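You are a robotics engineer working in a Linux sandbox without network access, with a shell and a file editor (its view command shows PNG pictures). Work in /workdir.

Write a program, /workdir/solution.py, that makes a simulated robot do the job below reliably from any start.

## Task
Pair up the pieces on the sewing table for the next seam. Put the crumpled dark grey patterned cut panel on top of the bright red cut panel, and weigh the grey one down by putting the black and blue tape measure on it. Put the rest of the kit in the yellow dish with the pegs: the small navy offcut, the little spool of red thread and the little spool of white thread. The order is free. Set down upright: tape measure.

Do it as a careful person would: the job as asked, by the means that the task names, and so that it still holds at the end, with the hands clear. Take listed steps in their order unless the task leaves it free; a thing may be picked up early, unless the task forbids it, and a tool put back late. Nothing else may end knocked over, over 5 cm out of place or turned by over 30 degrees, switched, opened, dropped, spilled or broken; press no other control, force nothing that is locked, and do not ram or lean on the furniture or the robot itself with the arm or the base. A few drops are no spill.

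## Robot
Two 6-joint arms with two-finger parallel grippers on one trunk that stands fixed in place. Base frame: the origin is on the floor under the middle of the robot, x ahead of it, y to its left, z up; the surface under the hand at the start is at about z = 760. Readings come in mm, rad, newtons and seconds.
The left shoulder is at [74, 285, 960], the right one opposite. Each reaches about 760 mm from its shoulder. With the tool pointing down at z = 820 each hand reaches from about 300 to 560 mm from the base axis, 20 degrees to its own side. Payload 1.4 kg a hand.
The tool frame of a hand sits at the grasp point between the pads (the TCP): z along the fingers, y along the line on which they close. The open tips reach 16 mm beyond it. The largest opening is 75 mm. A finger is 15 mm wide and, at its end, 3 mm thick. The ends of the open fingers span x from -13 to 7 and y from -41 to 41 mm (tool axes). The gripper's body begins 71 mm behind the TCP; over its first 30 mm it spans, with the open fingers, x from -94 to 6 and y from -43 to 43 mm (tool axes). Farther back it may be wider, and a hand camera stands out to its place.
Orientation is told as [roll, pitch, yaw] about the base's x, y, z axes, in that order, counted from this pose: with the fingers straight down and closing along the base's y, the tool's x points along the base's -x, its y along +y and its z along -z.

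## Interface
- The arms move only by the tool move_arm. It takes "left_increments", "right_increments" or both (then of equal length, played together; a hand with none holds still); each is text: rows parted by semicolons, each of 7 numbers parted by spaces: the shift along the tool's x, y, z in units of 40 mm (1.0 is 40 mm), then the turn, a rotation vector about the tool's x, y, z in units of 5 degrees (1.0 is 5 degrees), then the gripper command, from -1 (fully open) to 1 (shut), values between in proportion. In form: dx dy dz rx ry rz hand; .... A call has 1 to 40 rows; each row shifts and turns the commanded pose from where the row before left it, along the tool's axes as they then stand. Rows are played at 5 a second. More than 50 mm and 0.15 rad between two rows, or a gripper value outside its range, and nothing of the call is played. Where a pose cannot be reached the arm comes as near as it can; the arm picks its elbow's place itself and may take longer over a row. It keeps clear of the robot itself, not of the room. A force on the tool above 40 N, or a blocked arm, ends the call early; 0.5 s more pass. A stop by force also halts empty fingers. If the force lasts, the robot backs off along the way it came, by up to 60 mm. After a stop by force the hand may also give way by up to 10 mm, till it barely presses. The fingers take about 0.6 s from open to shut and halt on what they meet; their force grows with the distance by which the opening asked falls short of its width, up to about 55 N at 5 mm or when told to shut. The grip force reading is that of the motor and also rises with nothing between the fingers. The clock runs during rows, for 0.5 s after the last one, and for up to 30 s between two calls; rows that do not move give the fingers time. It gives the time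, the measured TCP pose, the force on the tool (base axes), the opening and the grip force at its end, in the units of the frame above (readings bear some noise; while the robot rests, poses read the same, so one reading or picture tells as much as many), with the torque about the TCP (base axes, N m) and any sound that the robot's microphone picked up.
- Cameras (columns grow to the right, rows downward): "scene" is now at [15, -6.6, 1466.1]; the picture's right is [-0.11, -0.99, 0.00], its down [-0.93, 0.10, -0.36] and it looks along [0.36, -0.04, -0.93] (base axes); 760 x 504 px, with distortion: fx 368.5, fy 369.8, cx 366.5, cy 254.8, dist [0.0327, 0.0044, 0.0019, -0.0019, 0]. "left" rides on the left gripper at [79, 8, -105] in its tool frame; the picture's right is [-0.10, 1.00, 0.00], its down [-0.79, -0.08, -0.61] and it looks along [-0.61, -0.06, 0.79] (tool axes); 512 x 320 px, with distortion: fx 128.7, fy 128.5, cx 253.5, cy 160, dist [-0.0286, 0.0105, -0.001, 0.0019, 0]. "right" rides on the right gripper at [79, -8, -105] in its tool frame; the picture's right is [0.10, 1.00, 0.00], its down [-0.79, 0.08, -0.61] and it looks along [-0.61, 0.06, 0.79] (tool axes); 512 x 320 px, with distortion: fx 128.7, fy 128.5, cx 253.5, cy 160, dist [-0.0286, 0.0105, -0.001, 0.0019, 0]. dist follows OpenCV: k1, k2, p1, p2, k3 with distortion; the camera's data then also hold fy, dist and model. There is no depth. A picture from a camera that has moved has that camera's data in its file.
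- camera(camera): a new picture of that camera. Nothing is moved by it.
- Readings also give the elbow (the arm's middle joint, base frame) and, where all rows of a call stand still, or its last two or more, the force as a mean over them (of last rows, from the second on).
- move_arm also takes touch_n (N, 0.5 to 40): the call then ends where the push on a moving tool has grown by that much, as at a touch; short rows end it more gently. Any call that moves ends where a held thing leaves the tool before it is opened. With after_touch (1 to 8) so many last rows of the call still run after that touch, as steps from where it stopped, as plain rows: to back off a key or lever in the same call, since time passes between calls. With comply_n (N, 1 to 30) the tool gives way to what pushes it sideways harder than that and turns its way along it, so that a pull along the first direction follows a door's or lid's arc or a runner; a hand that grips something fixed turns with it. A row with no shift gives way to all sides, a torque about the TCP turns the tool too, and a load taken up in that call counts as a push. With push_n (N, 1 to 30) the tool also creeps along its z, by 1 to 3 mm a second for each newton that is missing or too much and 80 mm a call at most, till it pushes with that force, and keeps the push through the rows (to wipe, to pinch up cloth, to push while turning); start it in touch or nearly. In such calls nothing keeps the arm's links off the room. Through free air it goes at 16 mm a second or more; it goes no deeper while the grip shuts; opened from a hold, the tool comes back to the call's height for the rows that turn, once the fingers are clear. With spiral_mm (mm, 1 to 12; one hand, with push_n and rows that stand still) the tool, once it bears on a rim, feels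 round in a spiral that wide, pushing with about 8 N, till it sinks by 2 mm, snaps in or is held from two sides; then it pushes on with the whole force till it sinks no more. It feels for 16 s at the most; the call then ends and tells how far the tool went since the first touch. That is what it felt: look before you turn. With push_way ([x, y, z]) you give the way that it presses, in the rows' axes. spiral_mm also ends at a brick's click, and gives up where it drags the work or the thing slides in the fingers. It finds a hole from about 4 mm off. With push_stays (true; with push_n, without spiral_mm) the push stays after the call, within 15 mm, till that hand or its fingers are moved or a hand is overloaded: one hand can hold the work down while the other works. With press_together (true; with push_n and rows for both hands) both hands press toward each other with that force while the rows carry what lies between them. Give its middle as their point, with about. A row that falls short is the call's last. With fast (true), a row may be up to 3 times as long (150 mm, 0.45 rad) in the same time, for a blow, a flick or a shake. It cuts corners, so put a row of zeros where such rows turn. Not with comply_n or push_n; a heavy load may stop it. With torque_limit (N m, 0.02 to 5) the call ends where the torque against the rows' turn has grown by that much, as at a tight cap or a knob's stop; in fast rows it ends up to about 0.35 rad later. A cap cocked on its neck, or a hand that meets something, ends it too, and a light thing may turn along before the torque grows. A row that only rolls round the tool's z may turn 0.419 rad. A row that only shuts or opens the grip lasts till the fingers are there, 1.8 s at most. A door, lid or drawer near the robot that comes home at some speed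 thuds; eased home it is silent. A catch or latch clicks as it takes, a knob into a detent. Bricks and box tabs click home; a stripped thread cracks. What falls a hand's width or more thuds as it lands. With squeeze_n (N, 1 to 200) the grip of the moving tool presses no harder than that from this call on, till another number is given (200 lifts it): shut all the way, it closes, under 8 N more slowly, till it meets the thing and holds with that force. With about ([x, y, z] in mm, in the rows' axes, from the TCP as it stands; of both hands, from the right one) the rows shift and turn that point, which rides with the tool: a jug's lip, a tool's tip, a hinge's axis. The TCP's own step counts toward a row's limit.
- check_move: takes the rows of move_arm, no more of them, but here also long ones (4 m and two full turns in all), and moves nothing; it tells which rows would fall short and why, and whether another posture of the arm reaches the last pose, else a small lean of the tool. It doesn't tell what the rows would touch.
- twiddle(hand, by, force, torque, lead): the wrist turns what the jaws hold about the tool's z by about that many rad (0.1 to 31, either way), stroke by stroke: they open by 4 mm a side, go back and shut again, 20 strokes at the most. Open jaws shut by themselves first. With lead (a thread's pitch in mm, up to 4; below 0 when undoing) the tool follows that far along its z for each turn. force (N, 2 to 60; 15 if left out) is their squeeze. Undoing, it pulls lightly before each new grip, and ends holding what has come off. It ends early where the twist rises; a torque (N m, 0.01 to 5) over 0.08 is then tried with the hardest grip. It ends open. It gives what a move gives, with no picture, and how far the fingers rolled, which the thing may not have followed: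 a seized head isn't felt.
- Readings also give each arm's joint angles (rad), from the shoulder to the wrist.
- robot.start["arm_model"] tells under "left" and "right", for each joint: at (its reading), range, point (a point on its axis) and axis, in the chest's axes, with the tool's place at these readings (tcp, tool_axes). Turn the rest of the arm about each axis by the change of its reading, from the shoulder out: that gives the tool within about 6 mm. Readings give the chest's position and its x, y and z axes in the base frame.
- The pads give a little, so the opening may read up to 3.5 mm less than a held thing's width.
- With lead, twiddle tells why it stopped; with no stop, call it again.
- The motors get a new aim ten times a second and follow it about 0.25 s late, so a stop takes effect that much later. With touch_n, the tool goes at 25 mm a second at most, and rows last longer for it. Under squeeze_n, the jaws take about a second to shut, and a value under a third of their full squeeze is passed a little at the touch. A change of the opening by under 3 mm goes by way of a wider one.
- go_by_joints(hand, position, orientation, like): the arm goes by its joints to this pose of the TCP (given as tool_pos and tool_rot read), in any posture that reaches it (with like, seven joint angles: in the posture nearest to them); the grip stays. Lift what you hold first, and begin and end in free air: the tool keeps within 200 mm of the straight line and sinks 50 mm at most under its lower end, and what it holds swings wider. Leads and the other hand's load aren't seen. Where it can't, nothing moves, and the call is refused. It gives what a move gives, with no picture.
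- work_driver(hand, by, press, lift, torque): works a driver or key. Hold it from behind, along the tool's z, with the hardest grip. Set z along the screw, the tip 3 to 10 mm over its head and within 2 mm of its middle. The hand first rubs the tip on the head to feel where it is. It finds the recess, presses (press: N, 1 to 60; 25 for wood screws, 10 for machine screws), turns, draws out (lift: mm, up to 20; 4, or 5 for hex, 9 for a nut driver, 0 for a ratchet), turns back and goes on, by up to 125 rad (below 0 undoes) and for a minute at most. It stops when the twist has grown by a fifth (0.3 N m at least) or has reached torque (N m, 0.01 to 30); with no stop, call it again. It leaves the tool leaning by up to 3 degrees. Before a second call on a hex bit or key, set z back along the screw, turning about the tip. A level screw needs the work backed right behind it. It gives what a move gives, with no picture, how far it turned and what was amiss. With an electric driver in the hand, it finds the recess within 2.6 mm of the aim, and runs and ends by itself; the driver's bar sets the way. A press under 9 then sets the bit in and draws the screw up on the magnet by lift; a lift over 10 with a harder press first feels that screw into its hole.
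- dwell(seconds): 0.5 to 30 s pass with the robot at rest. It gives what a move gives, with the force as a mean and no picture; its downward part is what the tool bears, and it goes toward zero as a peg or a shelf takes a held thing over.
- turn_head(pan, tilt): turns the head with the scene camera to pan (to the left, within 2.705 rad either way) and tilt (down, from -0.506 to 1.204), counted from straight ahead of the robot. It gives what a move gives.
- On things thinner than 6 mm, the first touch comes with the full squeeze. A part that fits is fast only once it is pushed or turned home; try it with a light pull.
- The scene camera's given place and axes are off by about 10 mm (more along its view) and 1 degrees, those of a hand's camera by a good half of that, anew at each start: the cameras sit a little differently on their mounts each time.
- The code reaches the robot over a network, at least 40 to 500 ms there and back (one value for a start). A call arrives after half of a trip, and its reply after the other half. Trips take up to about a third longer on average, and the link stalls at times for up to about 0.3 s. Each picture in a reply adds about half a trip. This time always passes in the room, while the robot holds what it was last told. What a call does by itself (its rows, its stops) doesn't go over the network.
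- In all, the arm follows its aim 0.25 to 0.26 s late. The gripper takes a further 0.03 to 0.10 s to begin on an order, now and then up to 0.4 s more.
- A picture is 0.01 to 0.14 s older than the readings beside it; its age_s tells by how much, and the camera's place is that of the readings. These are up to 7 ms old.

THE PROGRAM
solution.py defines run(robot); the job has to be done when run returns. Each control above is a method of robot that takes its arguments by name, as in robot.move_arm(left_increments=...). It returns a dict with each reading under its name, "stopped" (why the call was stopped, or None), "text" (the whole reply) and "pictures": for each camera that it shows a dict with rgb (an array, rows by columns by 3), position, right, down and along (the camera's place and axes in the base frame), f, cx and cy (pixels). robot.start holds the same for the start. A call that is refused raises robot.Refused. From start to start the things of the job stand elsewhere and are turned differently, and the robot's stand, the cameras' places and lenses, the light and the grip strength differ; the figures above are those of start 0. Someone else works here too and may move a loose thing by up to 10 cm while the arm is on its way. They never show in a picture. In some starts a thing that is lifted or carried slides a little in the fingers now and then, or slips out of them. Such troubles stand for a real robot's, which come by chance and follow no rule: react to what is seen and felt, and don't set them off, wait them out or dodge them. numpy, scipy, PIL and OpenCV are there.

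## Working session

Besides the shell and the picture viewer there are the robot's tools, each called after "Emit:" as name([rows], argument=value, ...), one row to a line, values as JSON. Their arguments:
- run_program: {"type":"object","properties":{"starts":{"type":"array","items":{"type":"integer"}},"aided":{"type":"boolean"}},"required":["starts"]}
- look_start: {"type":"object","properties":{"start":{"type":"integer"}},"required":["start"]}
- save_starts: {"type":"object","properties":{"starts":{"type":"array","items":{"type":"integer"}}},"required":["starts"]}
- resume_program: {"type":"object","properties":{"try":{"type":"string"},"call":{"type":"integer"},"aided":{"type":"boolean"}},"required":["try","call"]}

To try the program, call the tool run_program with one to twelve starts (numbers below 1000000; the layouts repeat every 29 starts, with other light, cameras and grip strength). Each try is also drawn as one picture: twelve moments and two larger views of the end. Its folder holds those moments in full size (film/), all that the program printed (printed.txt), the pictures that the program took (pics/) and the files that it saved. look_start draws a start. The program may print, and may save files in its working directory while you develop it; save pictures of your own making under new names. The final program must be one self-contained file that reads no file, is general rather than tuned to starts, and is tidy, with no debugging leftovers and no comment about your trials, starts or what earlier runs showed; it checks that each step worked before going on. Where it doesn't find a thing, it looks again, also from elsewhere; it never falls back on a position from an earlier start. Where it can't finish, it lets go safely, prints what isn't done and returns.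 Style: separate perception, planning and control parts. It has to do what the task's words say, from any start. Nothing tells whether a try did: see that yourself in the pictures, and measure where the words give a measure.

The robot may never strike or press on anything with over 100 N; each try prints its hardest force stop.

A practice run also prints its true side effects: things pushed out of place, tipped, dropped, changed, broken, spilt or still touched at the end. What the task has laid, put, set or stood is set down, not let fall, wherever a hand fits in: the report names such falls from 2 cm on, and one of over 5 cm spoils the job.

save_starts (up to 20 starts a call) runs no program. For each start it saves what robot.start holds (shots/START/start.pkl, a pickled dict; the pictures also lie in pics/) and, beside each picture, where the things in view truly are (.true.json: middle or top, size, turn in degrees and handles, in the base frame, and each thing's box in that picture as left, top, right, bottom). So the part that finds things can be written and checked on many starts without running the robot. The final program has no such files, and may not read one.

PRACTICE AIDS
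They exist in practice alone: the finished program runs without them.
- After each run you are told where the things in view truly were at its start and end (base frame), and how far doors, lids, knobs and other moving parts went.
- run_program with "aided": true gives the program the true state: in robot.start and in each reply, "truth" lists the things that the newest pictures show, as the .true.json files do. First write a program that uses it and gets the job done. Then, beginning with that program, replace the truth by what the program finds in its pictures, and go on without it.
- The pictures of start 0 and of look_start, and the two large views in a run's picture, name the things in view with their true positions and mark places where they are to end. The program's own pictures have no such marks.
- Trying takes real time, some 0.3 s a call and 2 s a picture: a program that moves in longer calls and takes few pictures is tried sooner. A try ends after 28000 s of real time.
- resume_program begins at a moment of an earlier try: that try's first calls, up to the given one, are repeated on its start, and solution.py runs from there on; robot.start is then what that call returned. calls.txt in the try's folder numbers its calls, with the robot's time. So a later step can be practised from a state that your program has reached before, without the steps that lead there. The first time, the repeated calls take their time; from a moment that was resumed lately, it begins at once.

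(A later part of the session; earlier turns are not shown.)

Emit:
run_program(starts=[2002,2004,2006,2008,2010,2012,2014,2016,2018,2020,2022,2024])

```text
start 2002: the program ran to its end; ended at 246 s after 123 calls; force stops 0; side effects: none; picture: runs/037_start2002/film.png
truly, at the start (base frame, mm): grey cut panel middle [582.0, 181.0, 769.0], its own corners [[505.0, 232.0, 760.0], [500.0, 130.0, 760.0], [653.0, 134.0, 760.0], [665.0, 215.0, 761.0]], 59% lying open; red cut panel middle [332.0, 80.0, 770.0], its own corners [[247.0, 133.0, 760.0], [263.0, -43.0, 760.0], [423.0, 29.0, 761.0], [416.0, 162.0, 760.0]], 55% lying open; tape measure middle [459.0, -171.0, 793.0], turned -79.0 degrees; navy offcut middle [290.0, -143.0, 762.0], its own corners [[252.0, -114.0, 760.0], [258.0, -173.0, 762.0], [327.0, -173.0, 760.0], [321.0, -115.0, 767.0]], 100% lying open; peg dish middle [296.0, -280.0, 772.0], turned -90.0 degrees; thread spool middle [478.0, -340.0, 781.0], turned -19.0 degrees; thread spool middle [497.0, -285.0, 781.0], turned 131.0 degrees; clothes peg middle [270.0, -280.0, 769.0], turned -90.0 degrees; clothes peg middle [296.0, -280.0, 769.0], turned -90.0 degrees; clothes peg middle [322.0, -280.0, 769.0], turned -90.0 degrees; phone middle [605.0, -224.0, 818.0], turned 90.0 degrees; left needle tension knob middle [608.0, -403.0, 1031.0], turned to 90.0 degrees (shut 0.0, open 180.0); phone connector middle [553.0, 251.0, 763.0], turned -90.0 degrees; middle needle tension knob middle [608.0, -425.0, 979.0], turned to 90.0 degrees (shut 0.0, open 180.0); oil filler lid middle [686.0, -285.0, 1058.0], turned to -0.0 degrees (shut 0.0, open 110.0); pair of shorts middle [640.0, 36.0, 773.0], its own corners (two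 of the hem, then the upper outer ends) [[463.0, 150.0, 762.0], [476.0, -105.0, 763.0], [810.0, -28.0, 792.0], [812.0, 124.0, 778.0]], the middle of its top edge [807.0, 46.0, 768.0], 67% lying open
truly, at the end (base frame, mm): grey cut panel middle [323.0, 90.0, 773.0], its own corners [[292.0, 158.0, 769.0], [253.0, 98.0, 805.0], [335.0, 33.0, 761.0], [405.0, 80.0, 791.0]], 43% lying open; red cut panel middle [329.0, 87.0, 767.0], its own corners [[246.0, 132.0, 760.0], [256.0, -22.0, 760.0], [424.0, 24.0, 760.0], [416.0, 162.0, 760.0]], 52% lying open; tape measure middle [333.0, 76.0, 797.0], turned -120.0 degrees; navy offcut middle [306.0, -268.0, 777.0], its own corners [[334.0, -232.0, 783.0], [276.0, -246.0, 779.0], [282.0, -293.0, 768.0], [330.0, -298.0, 774.0]], 78% lying open; peg dish middle [296.0, -280.0, 772.0], turned -90.0 degrees; thread spool middle [279.0, -265.0, 795.0], turned 31.0 degrees; thread spool middle [311.0, -295.0, 796.0], turned 75.0 degrees; clothes peg middle [269.0, -280.0, 769.0], turned -90.0 degrees; motor switch middle [205.0, -682.0, 670.0], turned to -0.0 degrees (shut 0.0, open 44.0); clothes peg middle [299.0, -281.0, 769.0], turned -90.0 degrees; lamp switch middle [205.0, -738.0, 680.0], turned to 44.0 degrees (shut 0.0, open 44.0); clothes peg middle [325.0, -278.0, 769.0], turned -90.0 degrees
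truly, parts that move: left needle tension knob turns from 0 (shut) to 180 (open) degrees: 90 at the start, 90 to 90 on the way, 90 at the end; middle needle tension knob turns from 0 (shut) to 180 (open) degrees: 90 at the start, 90 to 90 on the way, 90 at the end; oil filler lid turns from 0 (shut) to 110 (open) degrees: -0 at the start, -0 to -0 on the way, -0 at the end; foot pressure knob turns from 0 (shut) to 180 (open) degrees: 90 at the start, 90 to 90 on the way, 90 at the end; right needle tension knob turns from 0 (shut) to 180 (open) degrees: 90 at the start, 90 to 90 on the way, 90 at the end; needle bar slides from 0 (shut) to 18 (open) mm: 0 at the start, 0 to 0 on the way, 0 at the end; motor switch turns from 0 (shut) to 44 (open) degrees: -0 at the start, -0 to -0 on the way, -0 at the end; lamp switch turns from 0 (shut) to 44 (open) degrees: 44 at the start, 44 to 44 on the way, 44 at the end

start 2004: the program ran to its end; ended at 212 s after 119 calls; force stops 0; side effects: none; picture: runs/037_start2004/film.png
truly, at the start (base frame, mm): grey cut panel middle [632.0, 131.0, 769.0], its own corners [[555.0, 182.0, 760.0], [550.0, 80.0, 760.0], [703.0, 84.0, 760.0], [715.0, 165.0, 761.0]], 59% lying open; red cut panel middle [382.0, 30.0, 770.0], its own corners [[297.0, 83.0, 760.0], [313.0, -93.0, 760.0], [473.0, -21.0, 761.0], [466.0, 112.0, 760.0]], 55% lying open; tape measure middle [473.0, -198.0, 793.0], turned 78.0 degrees; navy offcut middle [340.0, -193.0, 762.0], its own corners [[302.0, -164.0, 760.0], [308.0, -223.0, 762.0], [377.0, -223.0, 760.0], [371.0, -165.0, 767.0]], 100% lying open; peg dish middle [348.0, -330.0, 772.0], turned -90.0 degrees; thread spool middle [467.0, -313.0, 781.0], turned 29.0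 degrees; thread spool middle [535.0, -307.0, 781.0], turned 26.0 degrees; clothes peg middle [322.0, -330.0, 769.0], turned -90.0 degrees; clothes peg middle [348.0, -330.0, 769.0], turned -90.0 degrees; clothes peg middle [374.0, -330.0, 769.0], turned -90.0 degrees; left needle tension knob middle [658.0, -453.0, 1031.0], turned to 90.0 degrees (shut 0.0, open 180.0); phone middle [655.0, -274.0, 818.0], turned 90.0 degrees; middle needle tension knob middle [658.0, -475.0, 979.0], turned to 90.0 degrees (shut 0.0, open 180.0)
truly, at the end (base frame, mm): grey cut panel middle [381.0, 57.0, 775.0], its own corners [[373.0, 115.0, 789.0], [297.0, 34.0, 780.0], [404.0, 13.0, 802.0], [452.0, 101.0, 771.0]], 39% lying open; red cut panel middle [380.0, 39.0, 766.0], its own corners [[296.0, 82.0, 760.0], [316.0, -86.0, 761.0], [476.0, -10.0, 760.0], [467.0, 114.0, 760.0]], 55% lying open; tape measure middle [387.0, 63.0, 797.0], turned 44.0 degrees; navy offcut middle [335.0, -338.0, 775.0], its own corners [[301.0, -309.0, 785.0], [302.0, -366.0, 777.0], [371.0, -367.0, 775.0], [366.0, -309.0, 772.0]], 100% lying open; peg dish middle [348.0, -330.0, 772.0], turned -90.0 degrees; thread spool middle [334.0, -341.0, 796.0], turned -3.0 degrees; thread spool middle [365.0, -306.0, 796.0], turned 82.0 degrees; clothes peg middle [321.0, -330.0, 769.0], turned -90.0 degrees; clothes peg middle [348.0, -330.0, 769.0], turned -90.0 degrees; motor switch middle [255.0, -732.0, 670.0], turned to -0.0 degrees (shut 0.0, open 44.0); clothes peg middle [374.0, -330.0, 769.0], turned -90.0 degrees; lamp switch middle [255.0, -788.0, 680.0], turned to 44.0 degrees (shut 0.0, open 44.0)
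truly, parts that move: left needle tension knob turns from 0 (shut) to 180 (open) degrees: 90 at the start, 90 to 90 on the way, 90 at the end; middle needle tension knob turns from 0 (shut) to 180 (open) degrees: 90 at the start, 90 to 90 on the way, 90 at the end; motor switch turns from 0 (shut) to 44 (open) degrees: -0 at the start, -0 to -0 on the way, -0 at the end; lamp switch turns from 0 (shut) to 44 (open) degrees: 44 at the start, 44 to 44 on the way, 44 at the end; looper cover door turns from 0 (shut) to 80 (open) degrees: -0 at the start, -0 to -0 on the way, -0 at the end; needle bar slides from 0 (shut) to 18 (open) mm: 0 at the start, 0 to 0 on the way, 0 at the end; presser foot slides from 0 (shut) to 8 (open) mm: -0 at the start, -0 to -0 on the way, -0 at the end; looper tension knob turns from 0 (shut) to 180 (open) degrees: 90 at the start, 90 to 90 on the way, 90 at the end

start 2006: the program ran to its end; ended at 227 s after 120 calls; force stops 0; side effects: none; picture: runs/037_start2006/film.png
truly, at the start (base frame, mm): grey cut panel middle [632.0, 231.0, 769.0], its own corners [[555.0, 282.0, 760.0], [550.0, 180.0, 760.0], [703.0, 184.0, 760.0], [715.0, 265.0, 761.0]], 59% lying open; red cut panel middle [382.0, 130.0, 770.0], its own corners [[297.0, 183.0, 760.0], [313.0, 7.0, 760.0], [473.0, 79.0, 761.0], [466.0, 212.0, 760.0]], 55% lying open; tape measure middle [508.0, -85.0, 793.0], turned -173.0 degrees; navy offcut middle [340.0, -93.0, 762.0], its own corners [[302.0, -64.0, 760.0], [308.0, -123.0, 762.0], [377.0, -123.0, 760.0], [371.0, -65.0, 767.0]], 100% lying open; peg dish middle [385.0, -273.0, 772.0], turned -90.0 degrees; thread spool middle [515.0, -273.0, 781.0], turned 158.0 degrees; thread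 spool middle [490.0, -459.0, 781.0], turned -134.0 degrees; clothes peg middle [359.0, -273.0, 769.0], turned -90.0 degrees; clothes peg middle [385.0, -273.0, 769.0], turned -90.0 degrees; clothes peg middle [411.0, -273.0, 769.0], turned -90.0 degrees; left needle tension knob middle [658.0, -353.0, 1031.0], turned to 90.0 degrees (shut 0.0, open 180.0); middle needle tension knob middle [658.0, -375.0, 979.0], turned to 90.0 degrees (shut 0.0, open 180.0); phone middle [655.0, -174.0, 818.0], turned 90.0 degrees; right needle tension knob middle [664.0, -395.0, 936.0], turned to 90.0 degrees (shut 0.0, open 180.0); folded steel cover middle [643.0, -278.0, 764.0], turned -90.0 degrees; spreader tension knob middle [663.0, -408.0, 889.0], turned to 90.0 degrees (shut 0.0, open 180.0)
truly, at the end (base frame, mm): grey cut panel middle [370.0, 132.0, 777.0], its own corners [[315.0, 184.0, 784.0], [332.0, 112.0, 803.0], [404.0, 59.0, 791.0], [440.0, 119.0, 781.0]], 40% lying open; red cut panel middle [381.0, 135.0, 767.0], its own corners [[296.0, 182.0, 760.0], [319.0, 10.0, 760.0], [477.0, 92.0, 760.0], [466.0, 211.0, 760.0]], 54% lying open; tape measure middle [371.0, 139.0, 797.0], turned -121.0 degrees; navy offcut middle [385.0, -288.0, 775.0], its own corners [[341.0, -271.0, 777.0], [363.0, -324.0, 769.0], [428.0, -305.0, 773.0], [407.0, -250.0, 775.0]], 100% lying open; peg dish middle [385.0, -273.0, 772.0], turned -90.0 degrees; thread spool middle [377.0, -253.0, 796.0], turned 168.0 degrees; thread spool middle [409.0, -289.0, 796.0], turned -176.0 degrees; motor switch middle [255.0, -632.0, 670.0], turned to -0.0 degrees (shut 0.0, open 44.0); lamp switch middle [255.0, -688.0, 680.0], turned to 44.0 degrees (shut 0.0, open 44.0); clothes peg middle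 [359.0, -273.0, 769.0], turned -90.0 degrees; clothes peg middle [385.0, -273.0, 769.0], turned -90.0 degrees
truly, parts that move: left needle tension knob turns from 0 (shut) to 180 (open) degrees: 90 at the start, 90 to 90 on the way, 90 at the end; middle needle tension knob turns from 0 (shut) to 180 (open) degrees: 90 at the start, 90 to 90 on the way, 90 at the end; right needle tension knob turns from 0 (shut) to 180 (open) degrees: 90 at the start, 90 to 90 on the way, 90 at the end; spreader tension knob turns from 0 (shut) to 180 (open) degrees: 90 at the start, 90 to 90 on the way, 90 at the end; looper cover door turns from 0 (shut) to 80 (open) degrees: -0 at the start, -0 to -0 on the way, -0 at the end; needle bar slides from 0 (shut) to 18 (open) mm: 0 at the start, 0 to 0 on the way, 0 at the end; motor switch turns from 0 (shut) to 44 (open) degrees: -0 at the start, -0 to -0 on the way, -0 at the end; lamp switch turns from 0 (shut) to 44 (open) degrees: 44 at the start, 44 to 44 on the way, 44 at the end

start 2008: the program ran to its end; ended at 251 s after 119 calls; force stops 0; side effects: none; picture: runs/037_start2008/film.png
truly, at the start (base frame, mm): grey cut panel middle [582.0, 181.0, 769.0], its own corners [[505.0, 232.0, 760.0], [500.0, 130.0, 760.0], [653.0, 134.0, 760.0], [665.0, 215.0, 761.0]], 59% lying open; red cut panel middle [332.0, 80.0, 770.0], its own corners [[247.0, 133.0, 760.0], [263.0, -43.0, 760.0], [423.0, 29.0, 761.0], [416.0, 162.0, 760.0]], 55% lying open; tape measure middle [452.0, -235.0, 793.0], turned -116.0 degrees; navy offcut middle [290.0, -143.0, 762.0], its own corners [[252.0, -114.0, 760.0], [258.0, -173.0, 762.0], [327.0, -173.0, 760.0], [321.0, -115.0, 767.0]], 100% lying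 open; peg dish middle [335.0, -444.0, 772.0], turned -90.0 degrees; thread spool middle [471.0, -376.0, 781.0], turned 74.0 degrees; thread spool middle [407.0, -636.0, 781.0], turned 147.0 degrees; clothes peg middle [309.0, -444.0, 769.0], turned -90.0 degrees; clothes peg middle [335.0, -444.0, 769.0], turned -90.0 degrees; clothes peg middle [361.0, -444.0, 769.0], turned -90.0 degrees; left needle tension knob middle [608.0, -403.0, 1031.0], turned to 90.0 degrees (shut 0.0, open 180.0); middle needle tension knob middle [608.0, -425.0, 979.0], turned to 90.0 degrees (shut 0.0, open 180.0); right needle tension knob middle [614.0, -445.0, 936.0], turned to 90.0 degrees (shut 0.0, open 180.0); spreader tension knob middle [613.0, -458.0, 889.0], turned to 90.0 degrees (shut 0.0, open 180.0); looper tension knob middle [604.0, -465.0, 851.0], turned to 90.0 degrees (shut 0.0, open 180.0); phone middle [605.0, -224.0, 818.0], turned 90.0 degrees
truly, at the end (base frame, mm): grey cut panel middle [321.0, 101.0, 775.0], its own corners [[285.0, 166.0, 769.0], [277.0, 90.0, 803.0], [368.0, 62.0, 773.0], [394.0, 89.0, 769.0]], 35% lying open; red cut panel middle [332.0, 86.0, 766.0], its own corners [[246.0, 122.0, 760.0], [263.0, -37.0, 761.0], [430.0, 24.0, 760.0], [417.0, 158.0, 760.0]], 58% lying open; tape measure middle [315.0, 119.0, 797.0], turned -116.0 degrees; navy offcut middle [338.0, -468.0, 773.0], its own corners [[369.0, -431.0, 774.0], [310.0, -435.0, 776.0], [308.0, -502.0, 764.0], [367.0, -499.0, 766.0]], 100% lying open; peg dish middle [335.0, -444.0, 772.0], turned -90.0 degrees; thread spool middle [309.0, -420.0, 787.0], turned 70.0 degrees; thread spool middle [346.0, -468.0, 796.0], turned 148.0 degrees; clothes peg middle [308.0, -444.0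, 769.0], turned -88.0 degrees; clothes peg middle [336.0, -444.0, 769.0], turned -91.0 degrees; motor switch middle [205.0, -682.0, 670.0], turned to -0.0 degrees (shut 0.0, open 44.0); clothes peg middle [361.0, -444.0, 769.0], turned -90.0 degrees; lamp switch middle [205.0, -738.0, 680.0], turned to 44.0 degrees (shut 0.0, open 44.0)
truly, parts that move: left needle tension knob turns from 0 (shut) to 180 (open) degrees: 90 at the start, 90 to 90 on the way, 90 at the end; middle needle tension knob turns from 0 (shut) to 180 (open) degrees: 90 at the start, 90 to 90 on the way, 90 at the end; right needle tension knob turns from 0 (shut) to 180 (open) degrees: 90 at the start, 90 to 90 on the way, 90 at the end; spreader tension knob turns from 0 (shut) to 180 (open) degrees: 90 at the start, 90 to 90 on the way, 90 at the end; looper tension knob turns from 0 (shut) to 180 (open) degrees: 90 at the start, 90 to 90 on the way, 90 at the end; motor switch turns from 0 (shut) to 44 (open) degrees: -0 at the start, -0 to -0 on the way, -0 at the end; lamp switch turns from 0 (shut) to 44 (open) degrees: 44 at the start, 44 to 44 on the way, 44 at the end; looper cover door turns from 0 (shut) to 80 (open) degrees: -0 at the start, -0 to -0 on the way, -0 at the end

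start 2010: the program ran to its end; ended at 216 s after 124 calls; force stops 0; side effects: none; picture: runs/037_start2010/film.png
truly, at the start (base frame, mm): grey cut panel middle [682.0, 81.0, 769.0], its own corners [[605.0, 132.0, 760.0], [600.0, 30.0, 760.0], [753.0, 34.0, 760.0], [765.0, 115.0, 761.0]], 59% lying open; red cut panel middle [432.0, -20.0, 770.0], its own corners [[347.0, 33.0, 760.0], [363.0, -143.0, 760.0], [523.0, -71.0, 761.0], [516.0, 62.0, 760.0]], 55% lying open; tape measure middle [545.0, -281.0, 793.0], turned -127.0 degrees; navy offcut middle [390.0, -243.0, 762.0], its own corners [[352.0, -214.0, 760.0], [358.0, -273.0, 762.0], [427.0, -273.0, 760.0], [421.0, -215.0, 767.0]], 100% lying open; peg dish middle [394.0, -380.0, 772.0], turned -90.0 degrees; thread spool middle [536.0, -374.0, 781.0], turned 45.0 degrees; thread spool middle [588.0, -361.0, 781.0], turned -68.0 degrees; clothes peg middle [368.0, -380.0, 769.0], turned -90.0 degrees; clothes peg middle [394.0, -380.0, 769.0], turned -90.0 degrees; clothes peg middle [420.0, -380.0, 769.0], turned -90.0 degrees
truly, at the end (base frame, mm): grey cut panel middle [440.0, -3.0, 773.0], its own corners [[384.0, 60.0, 768.0], [389.0, -29.0, 789.0], [474.0, -71.0, 765.0], [514.0, -16.0, 778.0]], 44% lying open; red cut panel middle [431.0, -13.0, 766.0], its own corners [[347.0, 33.0, 760.0], [365.0, -136.0, 761.0], [530.0, -70.0, 760.0], [517.0, 62.0, 760.0]], 56% lying open; tape measure middle [441.0, 11.0, 798.0], turned -136.0 degrees; navy offcut middle [394.0, -373.0, 775.0], its own corners [[353.0, -349.0, 775.0], [366.0, -407.0, 776.0], [434.0, -398.0, 773.0], [422.0, -339.0, 777.0]], 100% lying open; peg dish middle [394.0, -380.0, 772.0], turned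 -90.0 degrees; thread spool middle [388.0, -397.0, 796.0], turned 38.0 degrees; thread spool middle [400.0, -370.0, 796.0], turned -3.0 degrees; clothes peg middle [368.0, -380.0, 769.0], turned -90.0 degrees; clothes peg middle [394.0, -380.0, 769.0], turned -90.0 degrees; clothes peg middle [422.0, -381.0, 769.0], turned -90.0 degrees; motor switch middle [305.0, -782.0, 670.0], turned to -0.0 degrees (shut 0.0, open 44.0)
truly, parts that move: motor switch turns from 0 (shut) to 44 (open) degrees: -0 at the start, -0 to -0 on the way, -0 at the end; looper cover door turns from 0 (shut) to 80 (open) degrees: -0 at the start, -0 to -0 on the way, -0 at the end; needle bar slides from 0 (shut) to 18 (open) mm: 0 at the start, 0 to 0 on the way, 0 at the end; presser foot slides from 0 (shut) to 8 (open) mm: -0 at the start, -0 to -0 on the way, -0 at the end; looper tension knob turns from 0 (shut) to 180 (open) degrees: 90 at the start, 90 to 90 on the way, 90 at the end; spreader tension knob turns from 0 (shut) to 180 (open) degrees: 90 at the start, 90 to 90 on the way, 90 at the end; right needle tension knob turns from 0 (shut) to 180 (open) degrees: 90 at the start, 90 to 90 on the way, 90 at the end; middle needle tension knob turns from 0 (shut) to 180 (open) degrees: 90 at the start, 90 to 90 on the way, 90 at the end

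start 2012: the program ran to its end; ended at 238 s after 121 calls; force stops 0; side effects: none; picture: runs/037_start2012/film.png
truly, at the start (base frame, mm): grey cut panel middle [582.0, 231.0, 769.0], its own corners [[505.0, 282.0, 760.0], [500.0, 180.0, 760.0], [653.0, 184.0, 760.0], [665.0, 265.0, 761.0]], 59% lying open; red cut panel middle [332.0, 130.0, 770.0], its own corners [[247.0, 183.0, 760.0], [263.0, 7.0, 760.0], [423.0, 79.0, 761.0], [416.0, 212.0, 760.0]], 55% lying open; tape measure middle [337.0, -188.0, 793.0], turned 171.0 degrees; navy offcut middle [290.0, -93.0, 762.0], its own corners [[252.0, -64.0, 760.0], [258.0, -123.0, 762.0], [327.0, -123.0, 760.0], [321.0, -65.0, 767.0]], 100% lying open; peg dish middle [335.0, -312.0, 772.0], turned -90.0 degrees; thread spool middle [495.0, -252.0, 781.0], turned 170.0 degrees; thread spool middle [436.0, -364.0, 781.0], turned 11.0 degrees; clothes peg middle [335.0, -312.0, 769.0], turned -90.0 degrees; clothes peg middle [309.0, -312.0, 769.0], turned -90.0 degrees; clothes peg middle [361.0, -312.0, 769.0], turned -90.0 degrees; left needle tension knob middle [608.0, -353.0, 1031.0], turned to 90.0 degrees (shut 0.0, open 180.0); phone middle [605.0, -174.0, 818.0], turned 90.0 degrees; right needle tension knob middle [614.0, -395.0, 936.0], turned to 90.0 degrees (shut 0.0, open 180.0); looper cover door middle [626.0, -296.0, 812.0], turned to -0.0 degrees (shut 0.0, open 80.0); folded steel cover middle [593.0, -278.0, 764.0], turned -90.0 degrees; spreader tension knob middle [613.0, -408.0, 889.0], turned to 90.0 degrees (shut 0.0, open 180.0)
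truly, at the end (base frame, mm): grey cut panel middle [332.0, 156.0, 774.0], its own corners [[316.0, 222.0, 763.0], [247.0, 161.0, 777.0], [351.0, 104.0, 766.0], [372.0, 119.0, 767.0]], 40% lying open; red cut panel middle [330.0, 140.0, 765.0], its own corners [[248.0, 183.0, 760.0], [244.0, 37.0, 761.0], [421.0, 57.0, 760.0], [417.0, 213.0, 760.0]], 56% lying open; tape measure middle [336.0, 157.0, 797.0], turned -120.0 degrees; navy offcut middle [344.0, -309.0, 774.0], its own corners [[304.0, -283.0, 775.0], [314.0, -341.0, 776.0], [382.0, -335.0, 769.0], [373.0, -276.0, 774.0]], 100% lying open; peg dish middle [335.0, -312.0, 772.0], turned -90.0 degrees; thread spool middle [327.0, -294.0, 796.0], turned -156.0 degrees; thread spool middle [348.0, -339.0, 796.0], turned -33.0 degrees; motor switch middle [205.0, -632.0, 670.0], turned to -0.0 degrees (shut 0.0, open 44.0); lamp switch middle [205.0, -688.0, 680.0], turned to 44.0 degrees (shut 0.0, open 44.0); clothes peg middle [309.0, -312.0, 769.0], turned -90.0 degrees; clothes peg middle [339.0, -314.0, 769.0], turned -91.0 degrees
truly, parts that move: left needle tension knob turns from 0 (shut) to 180 (open) degrees: 90 at the start, 90 to 90 on the way, 90 at the end; right needle tension knob turns from 0 (shut) to 180 (open) degrees: 90 at the start, 90 to 90 on the way, 90 at the end; looper cover door turns from 0 (shut) to 80 (open) degrees: -0 at the start, -0 to -0 on the way, -0 at the end; spreader tension knob turns from 0 (shut) to 180 (open) degrees: 90 at the start, 90 to 90 on the way, 90 at the end; looper tension knob turns from 0 (shut) to 180 (open) degrees: 90 at the start, 90 to 90 on the way, 90 at the end; oil filler lid turns from 0 (shut) to 110 (open) degrees: -0 at the start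, -0 to -0 on the way, -0 at the end; motor switch turns from 0 (shut) to 44 (open) degrees: -0 at the start, -0 to -0 on the way, -0 at the end; lamp switch turns from 0 (shut) to 44 (open) degrees: 44 at the start, 44 to 44 on the way, 44 at the end

start 2014: the program ran to its end; ended at 259 s after 136 calls; force stops 0; side effects: none; picture: runs/037_start2014/film.png
truly, at the start (base frame, mm): grey cut panel middle [582.0, 181.0, 769.0], its own corners [[505.0, 232.0, 760.0], [500.0, 130.0, 760.0], [653.0, 134.0, 760.0], [665.0, 215.0, 761.0]], 59% lying open; red cut panel middle [332.0, 80.0, 770.0], its own corners [[247.0, 133.0, 760.0], [263.0, -43.0, 760.0], [423.0, 29.0, 761.0], [416.0, 162.0, 760.0]], 55% lying open; tape measure middle [498.0, -187.0, 793.0], turned 97.0 degrees; navy offcut middle [290.0, -143.0, 762.0], its own corners [[252.0, -114.0, 760.0], [258.0, -173.0, 762.0], [327.0, -173.0, 760.0], [321.0, -115.0, 767.0]], 100% lying open; peg dish middle [335.0, -412.0, 772.0], turned -90.0 degrees; thread spool middle [345.0, -318.0, 781.0], turned 104.0 degrees; thread spool middle [443.0, -453.0, 781.0], turned 138.0 degrees; clothes peg middle [309.0, -412.0, 769.0], turned -90.0 degrees; clothes peg middle [335.0, -412.0, 769.0], turned -90.0 degrees; clothes peg middle [361.0, -412.0, 769.0], turned -90.0 degrees; left needle tension knob middle [608.0, -403.0, 1031.0], turned to 90.0 degrees (shut 0.0, open 180.0); middle needle tension knob middle [608.0, -425.0, 979.0], turned to 90.0 degrees (shut 0.0, open 180.0); right needle tension knob middle [614.0, -445.0, 936.0], turned to 90.0 degrees (shut 0.0, open 180.0); phone middle [605.0, -224.0, 818.0], turned 90.0 degrees; spreader tension knob middle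 [613.0, -458.0, 889.0], turned to 90.0 degrees (shut 0.0, open 180.0); looper tension knob middle [604.0, -465.0, 851.0], turned to 90.0 degrees (shut 0.0, open 180.0)
truly, at the end (base frame, mm): grey cut panel middle [320.0, 104.0, 772.0], its own corners [[296.0, 167.0, 773.0], [235.0, 99.0, 778.0], [352.0, 56.0, 770.0], [402.0, 118.0, 781.0]], 46% lying open; red cut panel middle [330.0, 85.0, 767.0], its own corners [[246.0, 127.0, 760.0], [281.0, -55.0, 760.0], [426.0, 47.0, 760.0], [417.0, 160.0, 760.0]], 57% lying open; tape measure middle [326.0, 104.0, 796.0], turned 63.0 degrees; navy offcut middle [334.0, -404.0, 775.0], its own corners [[299.0, -371.0, 775.0], [299.0, -430.0, 780.0], [368.0, -437.0, 775.0], [368.0, -378.0, 779.0]], 100% lying open; peg dish middle [335.0, -412.0, 772.0], turned -90.0 degrees; thread spool middle [323.0, -395.0, 796.0], turned 5.0 degrees; thread spool middle [347.0, -430.0, 796.0], turned 94.0 degrees; clothes peg middle [309.0, -412.0, 769.0], turned -90.0 degrees; clothes peg middle [335.0, -412.0, 769.0], turned -90.0 degrees; clothes peg middle [361.0, -412.0, 769.0], turned -90.0 degrees; motor switch middle [205.0, -682.0, 670.0], turned to -0.0 degrees (shut 0.0, open 44.0); lamp switch middle [205.0, -738.0, 680.0], turned to 44.0 degrees (shut 0.0, open 44.0)
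truly, parts that move: left needle tension knob turns from 0 (shut) to 180 (open) degrees: 90 at the start, 90 to 90 on the way, 90 at the end; middle needle tension knob turns from 0 (shut) to 180 (open) degrees: 90 at the start, 90 to 90 on the way, 90 at the end; right needle tension knob turns from 0 (shut) to 180 (open) degrees: 90 at the start, 90 to 90 on the way, 90 at the end; spreader tension knob turns from 0 (shut) to 180 (open) degrees: 90 at the start, 90 to 90 on the way, 90 at the end; looper tension knob turns from 0 (shut) to 180 (open) degrees: 90 at the start, 90 to 90 on the way, 90 at the end; looper cover door turns from 0 (shut) to 80 (open) degrees: -0 at the start, -0 to -0 on the way, -0 at the end; motor switch turns from 0 (shut) to 44 (open) degrees: -0 at the start, -0 to -0 on the way, -0 at the end; lamp switch turns from 0 (shut) to 44 (open) degrees: 44 at the start, 44 to 44 on the way, 44 at the end
Looking again: stopped in row 3 (right hand): the held thing left the tool; the commanded pose is now the measured one

start 2016: the program ran to its end; ended at 226 s after 125 calls; force stops 0; side effects: none; picture: runs/037_start2016/film.png
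truly, at the start (base frame, mm): grey cut panel middle [532.0, 231.0, 769.0], its own corners [[455.0, 282.0, 760.0], [450.0, 180.0, 760.0], [603.0, 184.0, 760.0], [615.0, 265.0, 761.0]], 59% lying open; red cut panel middle [282.0, 130.0, 770.0], its own corners [[197.0, 183.0, 760.0], [213.0, 7.0, 760.0], [373.0, 79.0, 761.0], [366.0, 212.0, 760.0]], 55% lying open; tape measure middle [419.0, -131.0, 793.0], turned -105.0 degrees; navy offcut middle [240.0, -93.0, 762.0], its own corners [[202.0, -64.0, 760.0], [208.0, -123.0, 762.0], [277.0, -123.0, 760.0], [271.0, -65.0, 767.0]], 100% lying open; peg dish middle [285.0, -331.0, 772.0], turned -90.0 degrees; thread spool middle [317.0, -195.0, 781.0], turned -66.0 degrees; thread spool middle [425.0, -417.0, 781.0], turned -132.0 degrees; clothes peg middle [285.0, -331.0, 769.0], turned -90.0 degrees; clothes peg middle [259.0, -331.0, 769.0], turned -90.0 degrees; clothes peg middle [311.0, -331.0, 769.0], turned -90.0 degrees; left needle tension knob middle [558.0, -353.0, 1031.0], turned to 90.0 degrees (shut 0.0, open 180.0); middle needle tension knob middle [558.0, -375.0, 979.0], turned to 90.0 degrees (shut 0.0, open 180.0); phone middle [555.0, -174.0, 818.0], turned 90.0 degrees; right needle tension knob middle [564.0, -395.0, 936.0], turned to 90.0 degrees (shut 0.0, open 180.0); oil filler lid middle [636.0, -235.0, 1058.0], turned to -0.0 degrees (shut 0.0, open 110.0); looper cover door middle [576.0, -296.0, 812.0], turned to -0.0 degrees (shut 0.0, open 80.0)
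truly, at the end (base frame, mm): grey cut panel middle [281.0, 155.0, 772.0], its own corners [[290.0, 239.0, 767.0], [231.0, 159.0, 774.0], [259.0, 100.0, 767.0], [333.0, 99.0, 794.0]], 40% lying open; red cut panel middle [282.0, 136.0, 766.0], its own corners [[195.0, 177.0, 760.0], [203.0, 25.0, 761.0], [374.0, 73.0, 760.0], [365.0, 208.0, 760.0]], 55% lying open; tape measure middle [287.0, 168.0, 797.0], turned -104.0 degrees; navy offcut middle [280.0, -330.0, 775.0], its own corners [[324.0, -316.0, 775.0], [271.0, -289.0, 775.0], [244.0, -332.0, 771.0], [295.0, -359.0, 774.0]], 95% lying open; peg dish middle [285.0, -331.0, 772.0], turned -90.0 degrees; thread spool middle [276.0, -308.0, 796.0], turned -167.0 degrees; thread spool middle [301.0, -349.0, 796.0], turned -173.0 degrees; clothes peg middle [259.0, -331.0, 769.0], turned -90.0 degrees; motor switch middle [155.0, -632.0, 670.0], turned to -0.0 degrees (shut 0.0, open 44.0); clothes peg middle [285.0, -331.0, 769.0], turned -90.0 degrees; clothes peg middle [311.0, -331.0, 769.0], turned -90.0 degrees
truly, parts that move: left needle tension knob turns from 0 (shut) to 180 (open) degrees: 90 at the start, 90 to 90 on the way, 90 at the end; middle needle tension knob turns from 0 (shut) to 180 (open) degrees: 90 at the start, 90 to 90 on the way, 90 at the end; right needle tension knob turns from 0 (shut) to 180 (open) degrees: 90 at the start, 90 to 90 on the way, 90 at the end; oil filler lid turns from 0 (shut) to 110 (open) degrees: -0 at the start, -0 to -0 on the way, -0 at the end; looper cover door turns from 0 (shut) to 80 (open) degrees: -0 at the start, -0 to -0 on the way, -0 at the end; motor switch turns from 0 (shut) to 44 (open) degrees: -0 at the start, -0 to -0 on the way, -0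 at the end; lamp switch turns from 0 (shut) to 44 (open) degrees: 44 at the start, 44 to 44 on the way, 44 at the end; needle bar slides from 0 (shut) to 18 (open) mm: 0 at the start, 0 to 0 on the way, 0 at the end

start 2018: the program ran to its end; ended at 286 s after 148 calls; force stops 0; side effects: none; picture: runs/037_start2018/film.png
truly, at the start (base frame, mm): grey cut panel middle [318.0, 504.0, 769.0], its own corners [[228.0, 486.0, 760.0], [297.0, 411.0, 760.0], [402.0, 521.0, 760.0], [353.0, 587.0, 761.0]], 59% lying open; red cut panel middle [214.0, 256.0, 770.0], its own corners [[116.0, 233.0, 760.0], [251.0, 120.0, 760.0], [314.0, 284.0, 761.0], [215.0, 374.0, 760.0]], 55% lying open; tape measure middle [514.0, 165.0, 793.0], turned -76.0 degrees; navy offcut middle [342.0, 69.0, 762.0], its own corners [[294.0, 63.0, 760.0], [340.0, 25.0, 762.0], [389.0, 74.0, 760.0], [343.0, 110.0, 767.0]], 100% lying open; peg dish middle [538.0, -64.0, 772.0], turned -45.0 degrees; thread spool middle [483.0, 87.0, 781.0], turned 113.0 degrees; thread spool middle [627.0, -157.0, 781.0], turned 102.0 degrees; pair of shorts middle [462.0, 443.0, 773.0], its own corners (two of the hem, then the upper outer ends) [[257.0, 398.0, 762.0], [445.0, 227.0, 763.0], [627.0, 518.0, 792.0], [522.0, 626.0, 778.0]], the middle of its top edge [573.0, 568.0, 768.0], 67% lying open; clothes peg middle [520.0, -83.0, 769.0], turned -45.0 degrees; needle bar middle [629.0, 344.0, 883.0], slid to 0.0 (shut 0.0, open 18.0); clothes peg middle [538.0, -64.0, 769.0], turned -45.0 degrees; phone middle [621.0, 235.0, 818.0], turned 135.0 degrees; foot pressure knob middle [637.0, 356.0, 1074.0], turned to 90.0 degrees (shut 0.0, open 180.0); clothes peg middle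 [557.0, -46.0, 769.0], turned -45.0 degrees; presser foot middle [635.0, 351.0, 853.0], slid to -0.0 (shut 0.0, open 8.0); phone connector middle [249.0, 533.0, 763.0], turned -45.0 degrees
truly, at the end (base frame, mm): grey cut panel middle [242.0, 249.0, 769.0], its own corners [[293.0, 305.0, 779.0], [226.0, 254.0, 761.0], [269.0, 172.0, 788.0], [214.0, 196.0, 787.0]], 40% lying open; red cut panel middle [243.0, 257.0, 765.0], its own corners [[126.0, 225.0, 760.0], [302.0, 120.0, 761.0], [363.0, 283.0, 760.0], [220.0, 373.0, 760.0]], 70% lying open; tape measure middle [234.0, 243.0, 797.0], turned -88.0 degrees; navy offcut middle [544.0, -68.0, 775.0], its own corners [[498.0, -79.0, 777.0], [548.0, -112.0, 774.0], [590.0, -57.0, 775.0], [541.0, -25.0, 775.0]], 100% lying open; peg dish middle [535.0, -66.0, 772.0], turned -46.0 degrees; thread spool middle [533.0, -48.0, 796.0], turned 96.0 degrees; thread spool middle [542.0, -99.0, 796.0], turned 145.0 degrees; large thread cone middle [272.0, 700.0, 1004.0], turned -45.0 degrees; phone connector middle [249.0, 533.0, 763.0], turned -45.0 degrees; mottled offcut middle [277.0, 719.0, 772.0], its own corners [[208.0, 696.0, 760.0], [255.0, 645.0, 766.0], [340.0, 731.0, 795.0], [273.0, 800.0, 762.0]], 54% lying open; charging cable middle [359.0, 643.0, 799.0]; large thread cone middle [374.0, 757.0, 1012.0], turned -45.0 degrees; small printed cut panel middle [443.0, 526.0, 767.0], its own corners [[336.0, 520.0, 763.0], [421.0, 431.0, 760.0], [524.0, 544.0, 761.0], [440.0, 632.0, 774.0]], 64% lying open; pair of shorts middle [462.0, 443.0, 773.0], its own corners (two of the hem, then the upper outer ends) [[256.0, 396.0, 762.0], [445.0, 227.0, 763.0], [627.0, 518.0, 792.0], [521.0, 626.0, 778.0]], the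 middle of its top edge [573.0, 568.0, 768.0], 68% lying open; phone charger middle [459.0, 703.0, 818.0], turned -17.0 degrees; extension socket block middle [459.0, 703.0, 774.0], turned -17.0 degrees
truly, parts that move: needle bar slides from 0 (shut) to 18 (open) mm: 0 at the start, 0 to 0 on the way, 0 at the end; foot pressure knob turns from 0 (shut) to 180 (open) degrees: 90 at the start, 90 to 90 on the way, 90 at the end; presser foot slides from 0 (shut) to 8 (open) mm: -0 at the start, -0 to -0 on the way, -0 at the end; looper tension knob turns from 0 (shut) to 180 (open) degrees: 90 at the start, 90 to 90 on the way, 90 at the end; spreader tension knob turns from 0 (shut) to 180 (open) degrees: 90 at the start, 90 to 90 on the way, 90 at the end; looper cover door turns from 0 (shut) to 80 (open) degrees: -0 at the start, -0 to -0 on the way, -0 at the end; middle needle tension knob turns from 0 (shut) to 180 (open) degrees: 90 at the start, 90 to 90 on the way, 90 at the end; motor switch turns from 0 (shut) to 44 (open) degrees: -0 at the start, -0 to -0 on the way, -0 at the end

start 2020: the program ran to its end; ended at 223 s after 118 calls; force stops 0; side effects: none; picture: runs/037_start2020/film.png
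truly, at the start (base frame, mm): grey cut panel middle [582.0, 131.0, 769.0], its own corners [[505.0, 182.0, 760.0], [500.0, 80.0, 760.0], [653.0, 84.0, 760.0], [665.0, 165.0, 761.0]], 59% lying open; red cut panel middle [332.0, 30.0, 770.0], its own corners [[247.0, 83.0, 760.0], [263.0, -93.0, 760.0], [423.0, -21.0, 761.0], [416.0, 112.0, 760.0]], 55% lying open; tape measure middle [414.0, -168.0, 793.0], turned 75.0 degrees; navy offcut middle [290.0, -193.0, 762.0], its own corners [[252.0, -164.0, 760.0], [258.0, -223.0, 762.0], [327.0, -223.0, 760.0], [321.0, -165.0, 767.0]], 100% lying open; peg dish middle [335.0, -367.0, 772.0], turned -90.0 degrees; thread spool middle [475.0, -425.0, 781.0], turned -98.0 degrees; thread spool middle [460.0, -478.0, 781.0], turned -172.0 degrees; clothes peg middle [309.0, -367.0, 769.0], turned -90.0 degrees; clothes peg middle [335.0, -367.0, 769.0], turned -90.0 degrees; clothes peg middle [361.0, -367.0, 769.0], turned -90.0 degrees; phone middle [605.0, -274.0, 818.0], turned 90.0 degrees; left needle tension knob middle [608.0, -453.0, 1031.0], turned to 90.0 degrees (shut 0.0, open 180.0); middle needle tension knob middle [608.0, -475.0, 979.0], turned to 90.0 degrees (shut 0.0, open 180.0); right needle tension knob middle [614.0, -495.0, 936.0], turned to 90.0 degrees (shut 0.0, open 180.0); folded steel cover middle [593.0, -378.0, 764.0], turned -90.0 degrees; looper cover door middle [626.0, -396.0, 812.0], turned to -0.0 degrees (shut 0.0, open 80.0)
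truly, at the end (base frame, mm): grey cut panel middle [333.0, 58.0, 776.0], its own corners [[289.0, 115.0, 770.0], [252.0, 82.0, 781.0], [348.0, -11.0, 790.0], [416.0, 39.0, 791.0]], 44% lying open; red cut panel middle [325.0, 40.0, 766.0], its own corners [[245.0, 81.0, 760.0], [243.0, -68.0, 761.0], [416.0, -26.0, 760.0], [415.0, 111.0, 760.0]], 53% lying open; tape measure middle [341.0, 53.0, 797.0], turned 45.0 degrees; navy offcut middle [320.0, -378.0, 775.0], its own corners [[350.0, -372.0, 766.0], [304.0, -349.0, 776.0], [297.0, -356.0, 773.0], [348.0, -385.0, 773.0]], 60% lying open; peg dish middle [335.0, -367.0, 772.0], turned -90.0 degrees; thread spool middle [324.0, -340.0, 795.0], turned 160.0 degrees; thread spool middle [336.0, -377.0, 785.0], turned 116.0 degrees; clothes peg middle [309.0, -367.0, 769.0], turned -91.0 degrees; clothes peg middle [338.0, -367.0, 769.0], turned -91.0 degrees; clothes peg middle [362.0, -367.0, 769.0], turned -90.0 degrees; motor switch middle [205.0, -732.0, 670.0], turned to -0.0 degrees (shut 0.0, open 44.0)
truly, parts that move: left needle tension knob turns from 0 (shut) to 180 (open) degrees: 90 at the start, 90 to 90 on the way, 90 at the end; middle needle tension knob turns from 0 (shut) to 180 (open) degrees: 90 at the start, 90 to 90 on the way, 90 at the end; right needle tension knob turns from 0 (shut) to 180 (open) degrees: 90 at the start, 90 to 90 on the way, 90 at the end; looper cover door turns from 0 (shut) to 80 (open) degrees: -0 at the start, -0 to -0 on the way, -0 at the end; oil filler lid turns from 0 (shut) to 110 (open) degrees: -0 at the start, -0 to -0 on the way, -0 at the end; motor switch turns from 0 (shut) to 44 (open) degrees: -0 at the start, -0 to -0 on the way, -0 at the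 end; lamp switch turns from 0 (shut) to 44 (open) degrees: 44 at the start, 44 to 44 on the way, 44 at the end; needle bar slides from 0 (shut) to 18 (open) mm: 0 at the start, 0 to 0 on the way, 0 at the end

start 2022: the program ran to its end; ended at 297 s after 133 calls; force stops 0; side effects: none; picture: runs/037_start2022/film.png
truly, at the start (base frame, mm): grey cut panel middle [283.0, 540.0, 769.0], its own corners [[193.0, 521.0, 760.0], [262.0, 446.0, 760.0], [367.0, 557.0, 760.0], [318.0, 622.0, 761.0]], 59% lying open; red cut panel middle [179.0, 291.0, 770.0], its own corners [[81.0, 268.0, 760.0], [216.0, 155.0, 760.0], [278.0, 320.0, 761.0], [179.0, 409.0, 760.0]], 55% lying open; tape measure middle [435.0, 100.0, 793.0], turned -33.0 degrees; navy offcut middle [307.0, 104.0, 762.0], its own corners [[259.0, 98.0, 760.0], [305.0, 61.0, 762.0], [354.0, 109.0, 760.0], [308.0, 145.0, 767.0]], 100% lying open; peg dish middle [525.0, -51.0, 772.0], turned -45.0 degrees; thread spool middle [613.0, 43.0, 781.0], turned -171.0 degrees; thread spool middle [711.0, -97.0, 781.0], turned -148.0 degrees; phone middle [586.0, 270.0, 818.0], turned 135.0 degrees; needle bar middle [594.0, 379.0, 883.0], slid to 0.0 (shut 0.0, open 18.0); pair of shorts middle [427.0, 478.0, 773.0], its own corners (two of the hem, then the upper outer ends) [[222.0, 434.0, 762.0], [410.0, 262.0, 763.0], [592.0, 553.0, 792.0], [486.0, 662.0, 778.0]], the middle of its top edge [538.0, 604.0, 768.0], 67% lying open; clothes peg middle [507.0, -70.0, 769.0], turned -45.0 degrees; presser foot middle [600.0, 386.0, 853.0], slid to -0.0 (shut 0.0, open 8.0); clothes peg middle [525.0, -51.0, 769.0], turned -45.0 degrees; clothes peg middle [544.0, -33.0, 769.0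], turned -45.0 degrees; oil filler lid middle [686.0, 284.0, 1058.0], turned to -0.0 degrees (shut 0.0, open 110.0); small printed cut panel middle [408.0, 561.0, 768.0], its own corners [[321.0, 550.0, 791.0], [386.0, 466.0, 760.0], [488.0, 580.0, 761.0], [402.0, 667.0, 773.0]], 60% lying open
truly, at the end (base frame, mm): grey cut panel middle [271.0, 283.0, 767.0], its own corners [[257.0, 359.0, 761.0], [265.0, 328.0, 762.0], [297.0, 213.0, 764.0], [302.0, 220.0, 775.0]], 33% lying open; red cut panel middle [207.0, 296.0, 764.0], its own corners [[86.0, 263.0, 760.0], [296.0, 165.0, 761.0], [349.0, 304.0, 769.0], [178.0, 411.0, 761.0]], 76% lying open; tape measure middle [260.0, 275.0, 797.0], turned -73.0 degrees; navy offcut middle [520.0, -46.0, 775.0], its own corners [[481.0, -73.0, 771.0], [539.0, -85.0, 773.0], [559.0, -19.0, 776.0], [501.0, -7.0, 778.0]], 100% lying open; peg dish middle [525.0, -51.0, 772.0], turned -45.0 degrees; thread spool middle [503.0, -43.0, 796.0], turned 168.0 degrees; thread spool middle [555.0, -53.0, 796.0], turned 168.0 degrees; phone connector middle [213.0, 569.0, 763.0], turned -45.0 degrees; charging cable middle [323.0, 678.0, 799.0]; mottled offcut middle [242.0, 754.0, 772.0], its own corners [[172.0, 731.0, 760.0], [220.0, 681.0, 766.0], [305.0, 766.0, 795.0], [238.0, 836.0, 762.0]], 54% lying open; small printed cut panel middle [407.0, 562.0, 767.0], its own corners [[300.0, 555.0, 763.0], [386.0, 466.0, 760.0], [488.0, 580.0, 761.0], [405.0, 668.0, 774.0]], 64% lying open; pair of shorts middle [427.0, 478.0, 773.0], its own corners (two of the hem, then the upper outer ends) [[221.0, 433.0, 762.0], [410.0, 262.0, 763.0], [592.0, 553.0, 792.0], [486.0, 662.0, 778.0]], the middle of its top edge [538.0, 604.0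, 768.0], 68% lying open; phone charger middle [424.0, 738.0, 818.0], turned -17.0 degrees; extension socket block middle [424.0, 738.0, 774.0], turned -17.0 degrees
truly, parts that move: needle bar slides from 0 (shut) to 18 (open) mm: 0 at the start, 0 to 0 on the way, 0 at the end; presser foot slides from 0 (shut) to 8 (open) mm: -0 at the start, -0 to -0 on the way, -0 at the end; oil filler lid turns from 0 (shut) to 110 (open) degrees: -0 at the start, -0 to -0 on the way, -0 at the end; looper tension knob turns from 0 (shut) to 180 (open) degrees: 90 at the start, 90 to 90 on the way, 90 at the end; spreader tension knob turns from 0 (shut) to 180 (open) degrees: 90 at the start, 90 to 90 on the way, 90 at the end; looper cover door turns from 0 (shut) to 80 (open) degrees: -0 at the start, -0 to -0 on the way, -0 at the end; right needle tension knob turns from 0 (shut) to 180 (open) degrees: 90 at the start, 90 to 90 on the way, 90 at the end; foot pressure knob turns from 0 (shut) to 180 (open) degrees: 90 at the start, 90 to 90 on the way, 90 at the end

start 2024: the program ran to its end; ended at 225 s after 118 calls; force stops 0; side effects: none; picture: runs/037_start2024/film.png
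truly, at the start (base frame, mm): grey cut panel middle [532.0, 181.0, 769.0], its own corners [[455.0, 232.0, 760.0], [450.0, 130.0, 760.0], [603.0, 134.0, 760.0], [615.0, 215.0, 761.0]], 59% lying open; red cut panel middle [282.0, 80.0, 770.0], its own corners [[197.0, 133.0, 760.0], [213.0, -43.0, 760.0], [373.0, 29.0, 761.0], [366.0, 162.0, 760.0]], 55% lying open; tape measure middle [341.0, -249.0, 793.0], turned 136.0 degrees; navy offcut middle [240.0, -143.0, 762.0], its own corners [[202.0, -114.0, 760.0], [208.0, -173.0, 762.0], [277.0, -173.0, 760.0], [271.0, -115.0, 767.0]], 100% lying open; peg dish middle [285.0, -433.0, 772.0], turned -90.0 degrees; thread spool middle [440.0, -413.0, 781.0], turned -5.0 degrees; thread spool middle [318.0, -561.0, 781.0], turned 32.0 degrees; left needle tension knob middle [558.0, -403.0, 1031.0], turned to 90.0 degrees (shut 0.0, open 180.0); middle needle tension knob middle [558.0, -425.0, 979.0], turned to 90.0 degrees (shut 0.0, open 180.0); clothes peg middle [311.0, -433.0, 769.0], turned -90.0 degrees; clothes peg middle [285.0, -433.0, 769.0], turned -90.0 degrees; clothes peg middle [259.0, -433.0, 769.0], turned -90.0 degrees; right needle tension knob middle [564.0, -445.0, 936.0], turned to 90.0 degrees (shut 0.0, open 180.0); spreader tension knob middle [563.0, -458.0, 889.0], turned to 90.0 degrees (shut 0.0, open 180.0); looper tension knob middle [554.0, -465.0, 851.0], turned to 90.0 degrees (shut 0.0, open 180.0); oil filler lid middle [636.0, -285.0, 1058.0], turned to -0.0 degrees (shut 0.0, open 110.0)
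truly, at the end (base frame, mm): grey cut panel middle [282.0, 106.0, 771.0], its own corners [[279.0, 187.0, 766.0], [256.0, 88.0, 804.0], [293.0, 88.0, 762.0], [314.0, 43.0, 786.0]], 33% lying open; red cut panel middle [282.0, 83.0, 767.0], its own corners [[194.0, 127.0, 760.0], [208.0, -39.0, 761.0], [375.0, 23.0, 760.0], [363.0, 157.0, 766.0]], 57% lying open; tape measure middle [288.0, 119.0, 797.0], turned -120.0 degrees; navy offcut middle [279.0, -429.0, 774.0], its own corners [[321.0, -405.0, 774.0], [264.0, -388.0, 776.0], [239.0, -452.0, 773.0], [296.0, -470.0, 774.0]], 100% lying open; peg dish middle [285.0, -433.0, 772.0], turned -90.0 degrees; thread spool middle [270.0, -425.0, 796.0], turned 25.0 degrees; thread spool middle [292.0, -448.0, 796.0], turned 11.0 degrees; clothes peg middle [259.0, -433.0, 769.0], turned -90.0 degrees; clothes peg middle [311.0, -433.0, 769.0], turned -90.0 degrees; motor switch middle [155.0, -682.0, 670.0], turned to -0.0 degrees (shut 0.0, open 44.0)
truly, parts that move: left needle tension knob turns from 0 (shut) to 180 (open) degrees: 90 at the start, 90 to 90 on the way, 90 at the end; middle needle tension knob turns from 0 (shut) to 180 (open) degrees: 90 at the start, 90 to 90 on the way, 90 at the end; right needle tension knob turns from 0 (shut) to 180 (open) degrees: 90 at the start, 90 to 90 on the way, 90 at the end; spreader tension knob turns from 0 (shut) to 180 (open) degrees: 90 at the start, 90 to 90 on the way, 90 at the end; looper tension knob turns from 0 (shut) to 180 (open) degrees: 90 at the start, 90 to 90 on the way, 90 at the end; oil filler lid turns from 0 (shut) to 110 (open) degrees: -0 at the start, -0 to -0 on the way, -0 at the end; looper cover door turns from 0 (shut) to 80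 (open) degrees: -0 at the start, -0 to -0 on the way, -0 at the end; lamp switch turns from 0 (shut) to 44 (open) degrees: 44 at the start, 44 to 44 on the way, 44 at the end
```

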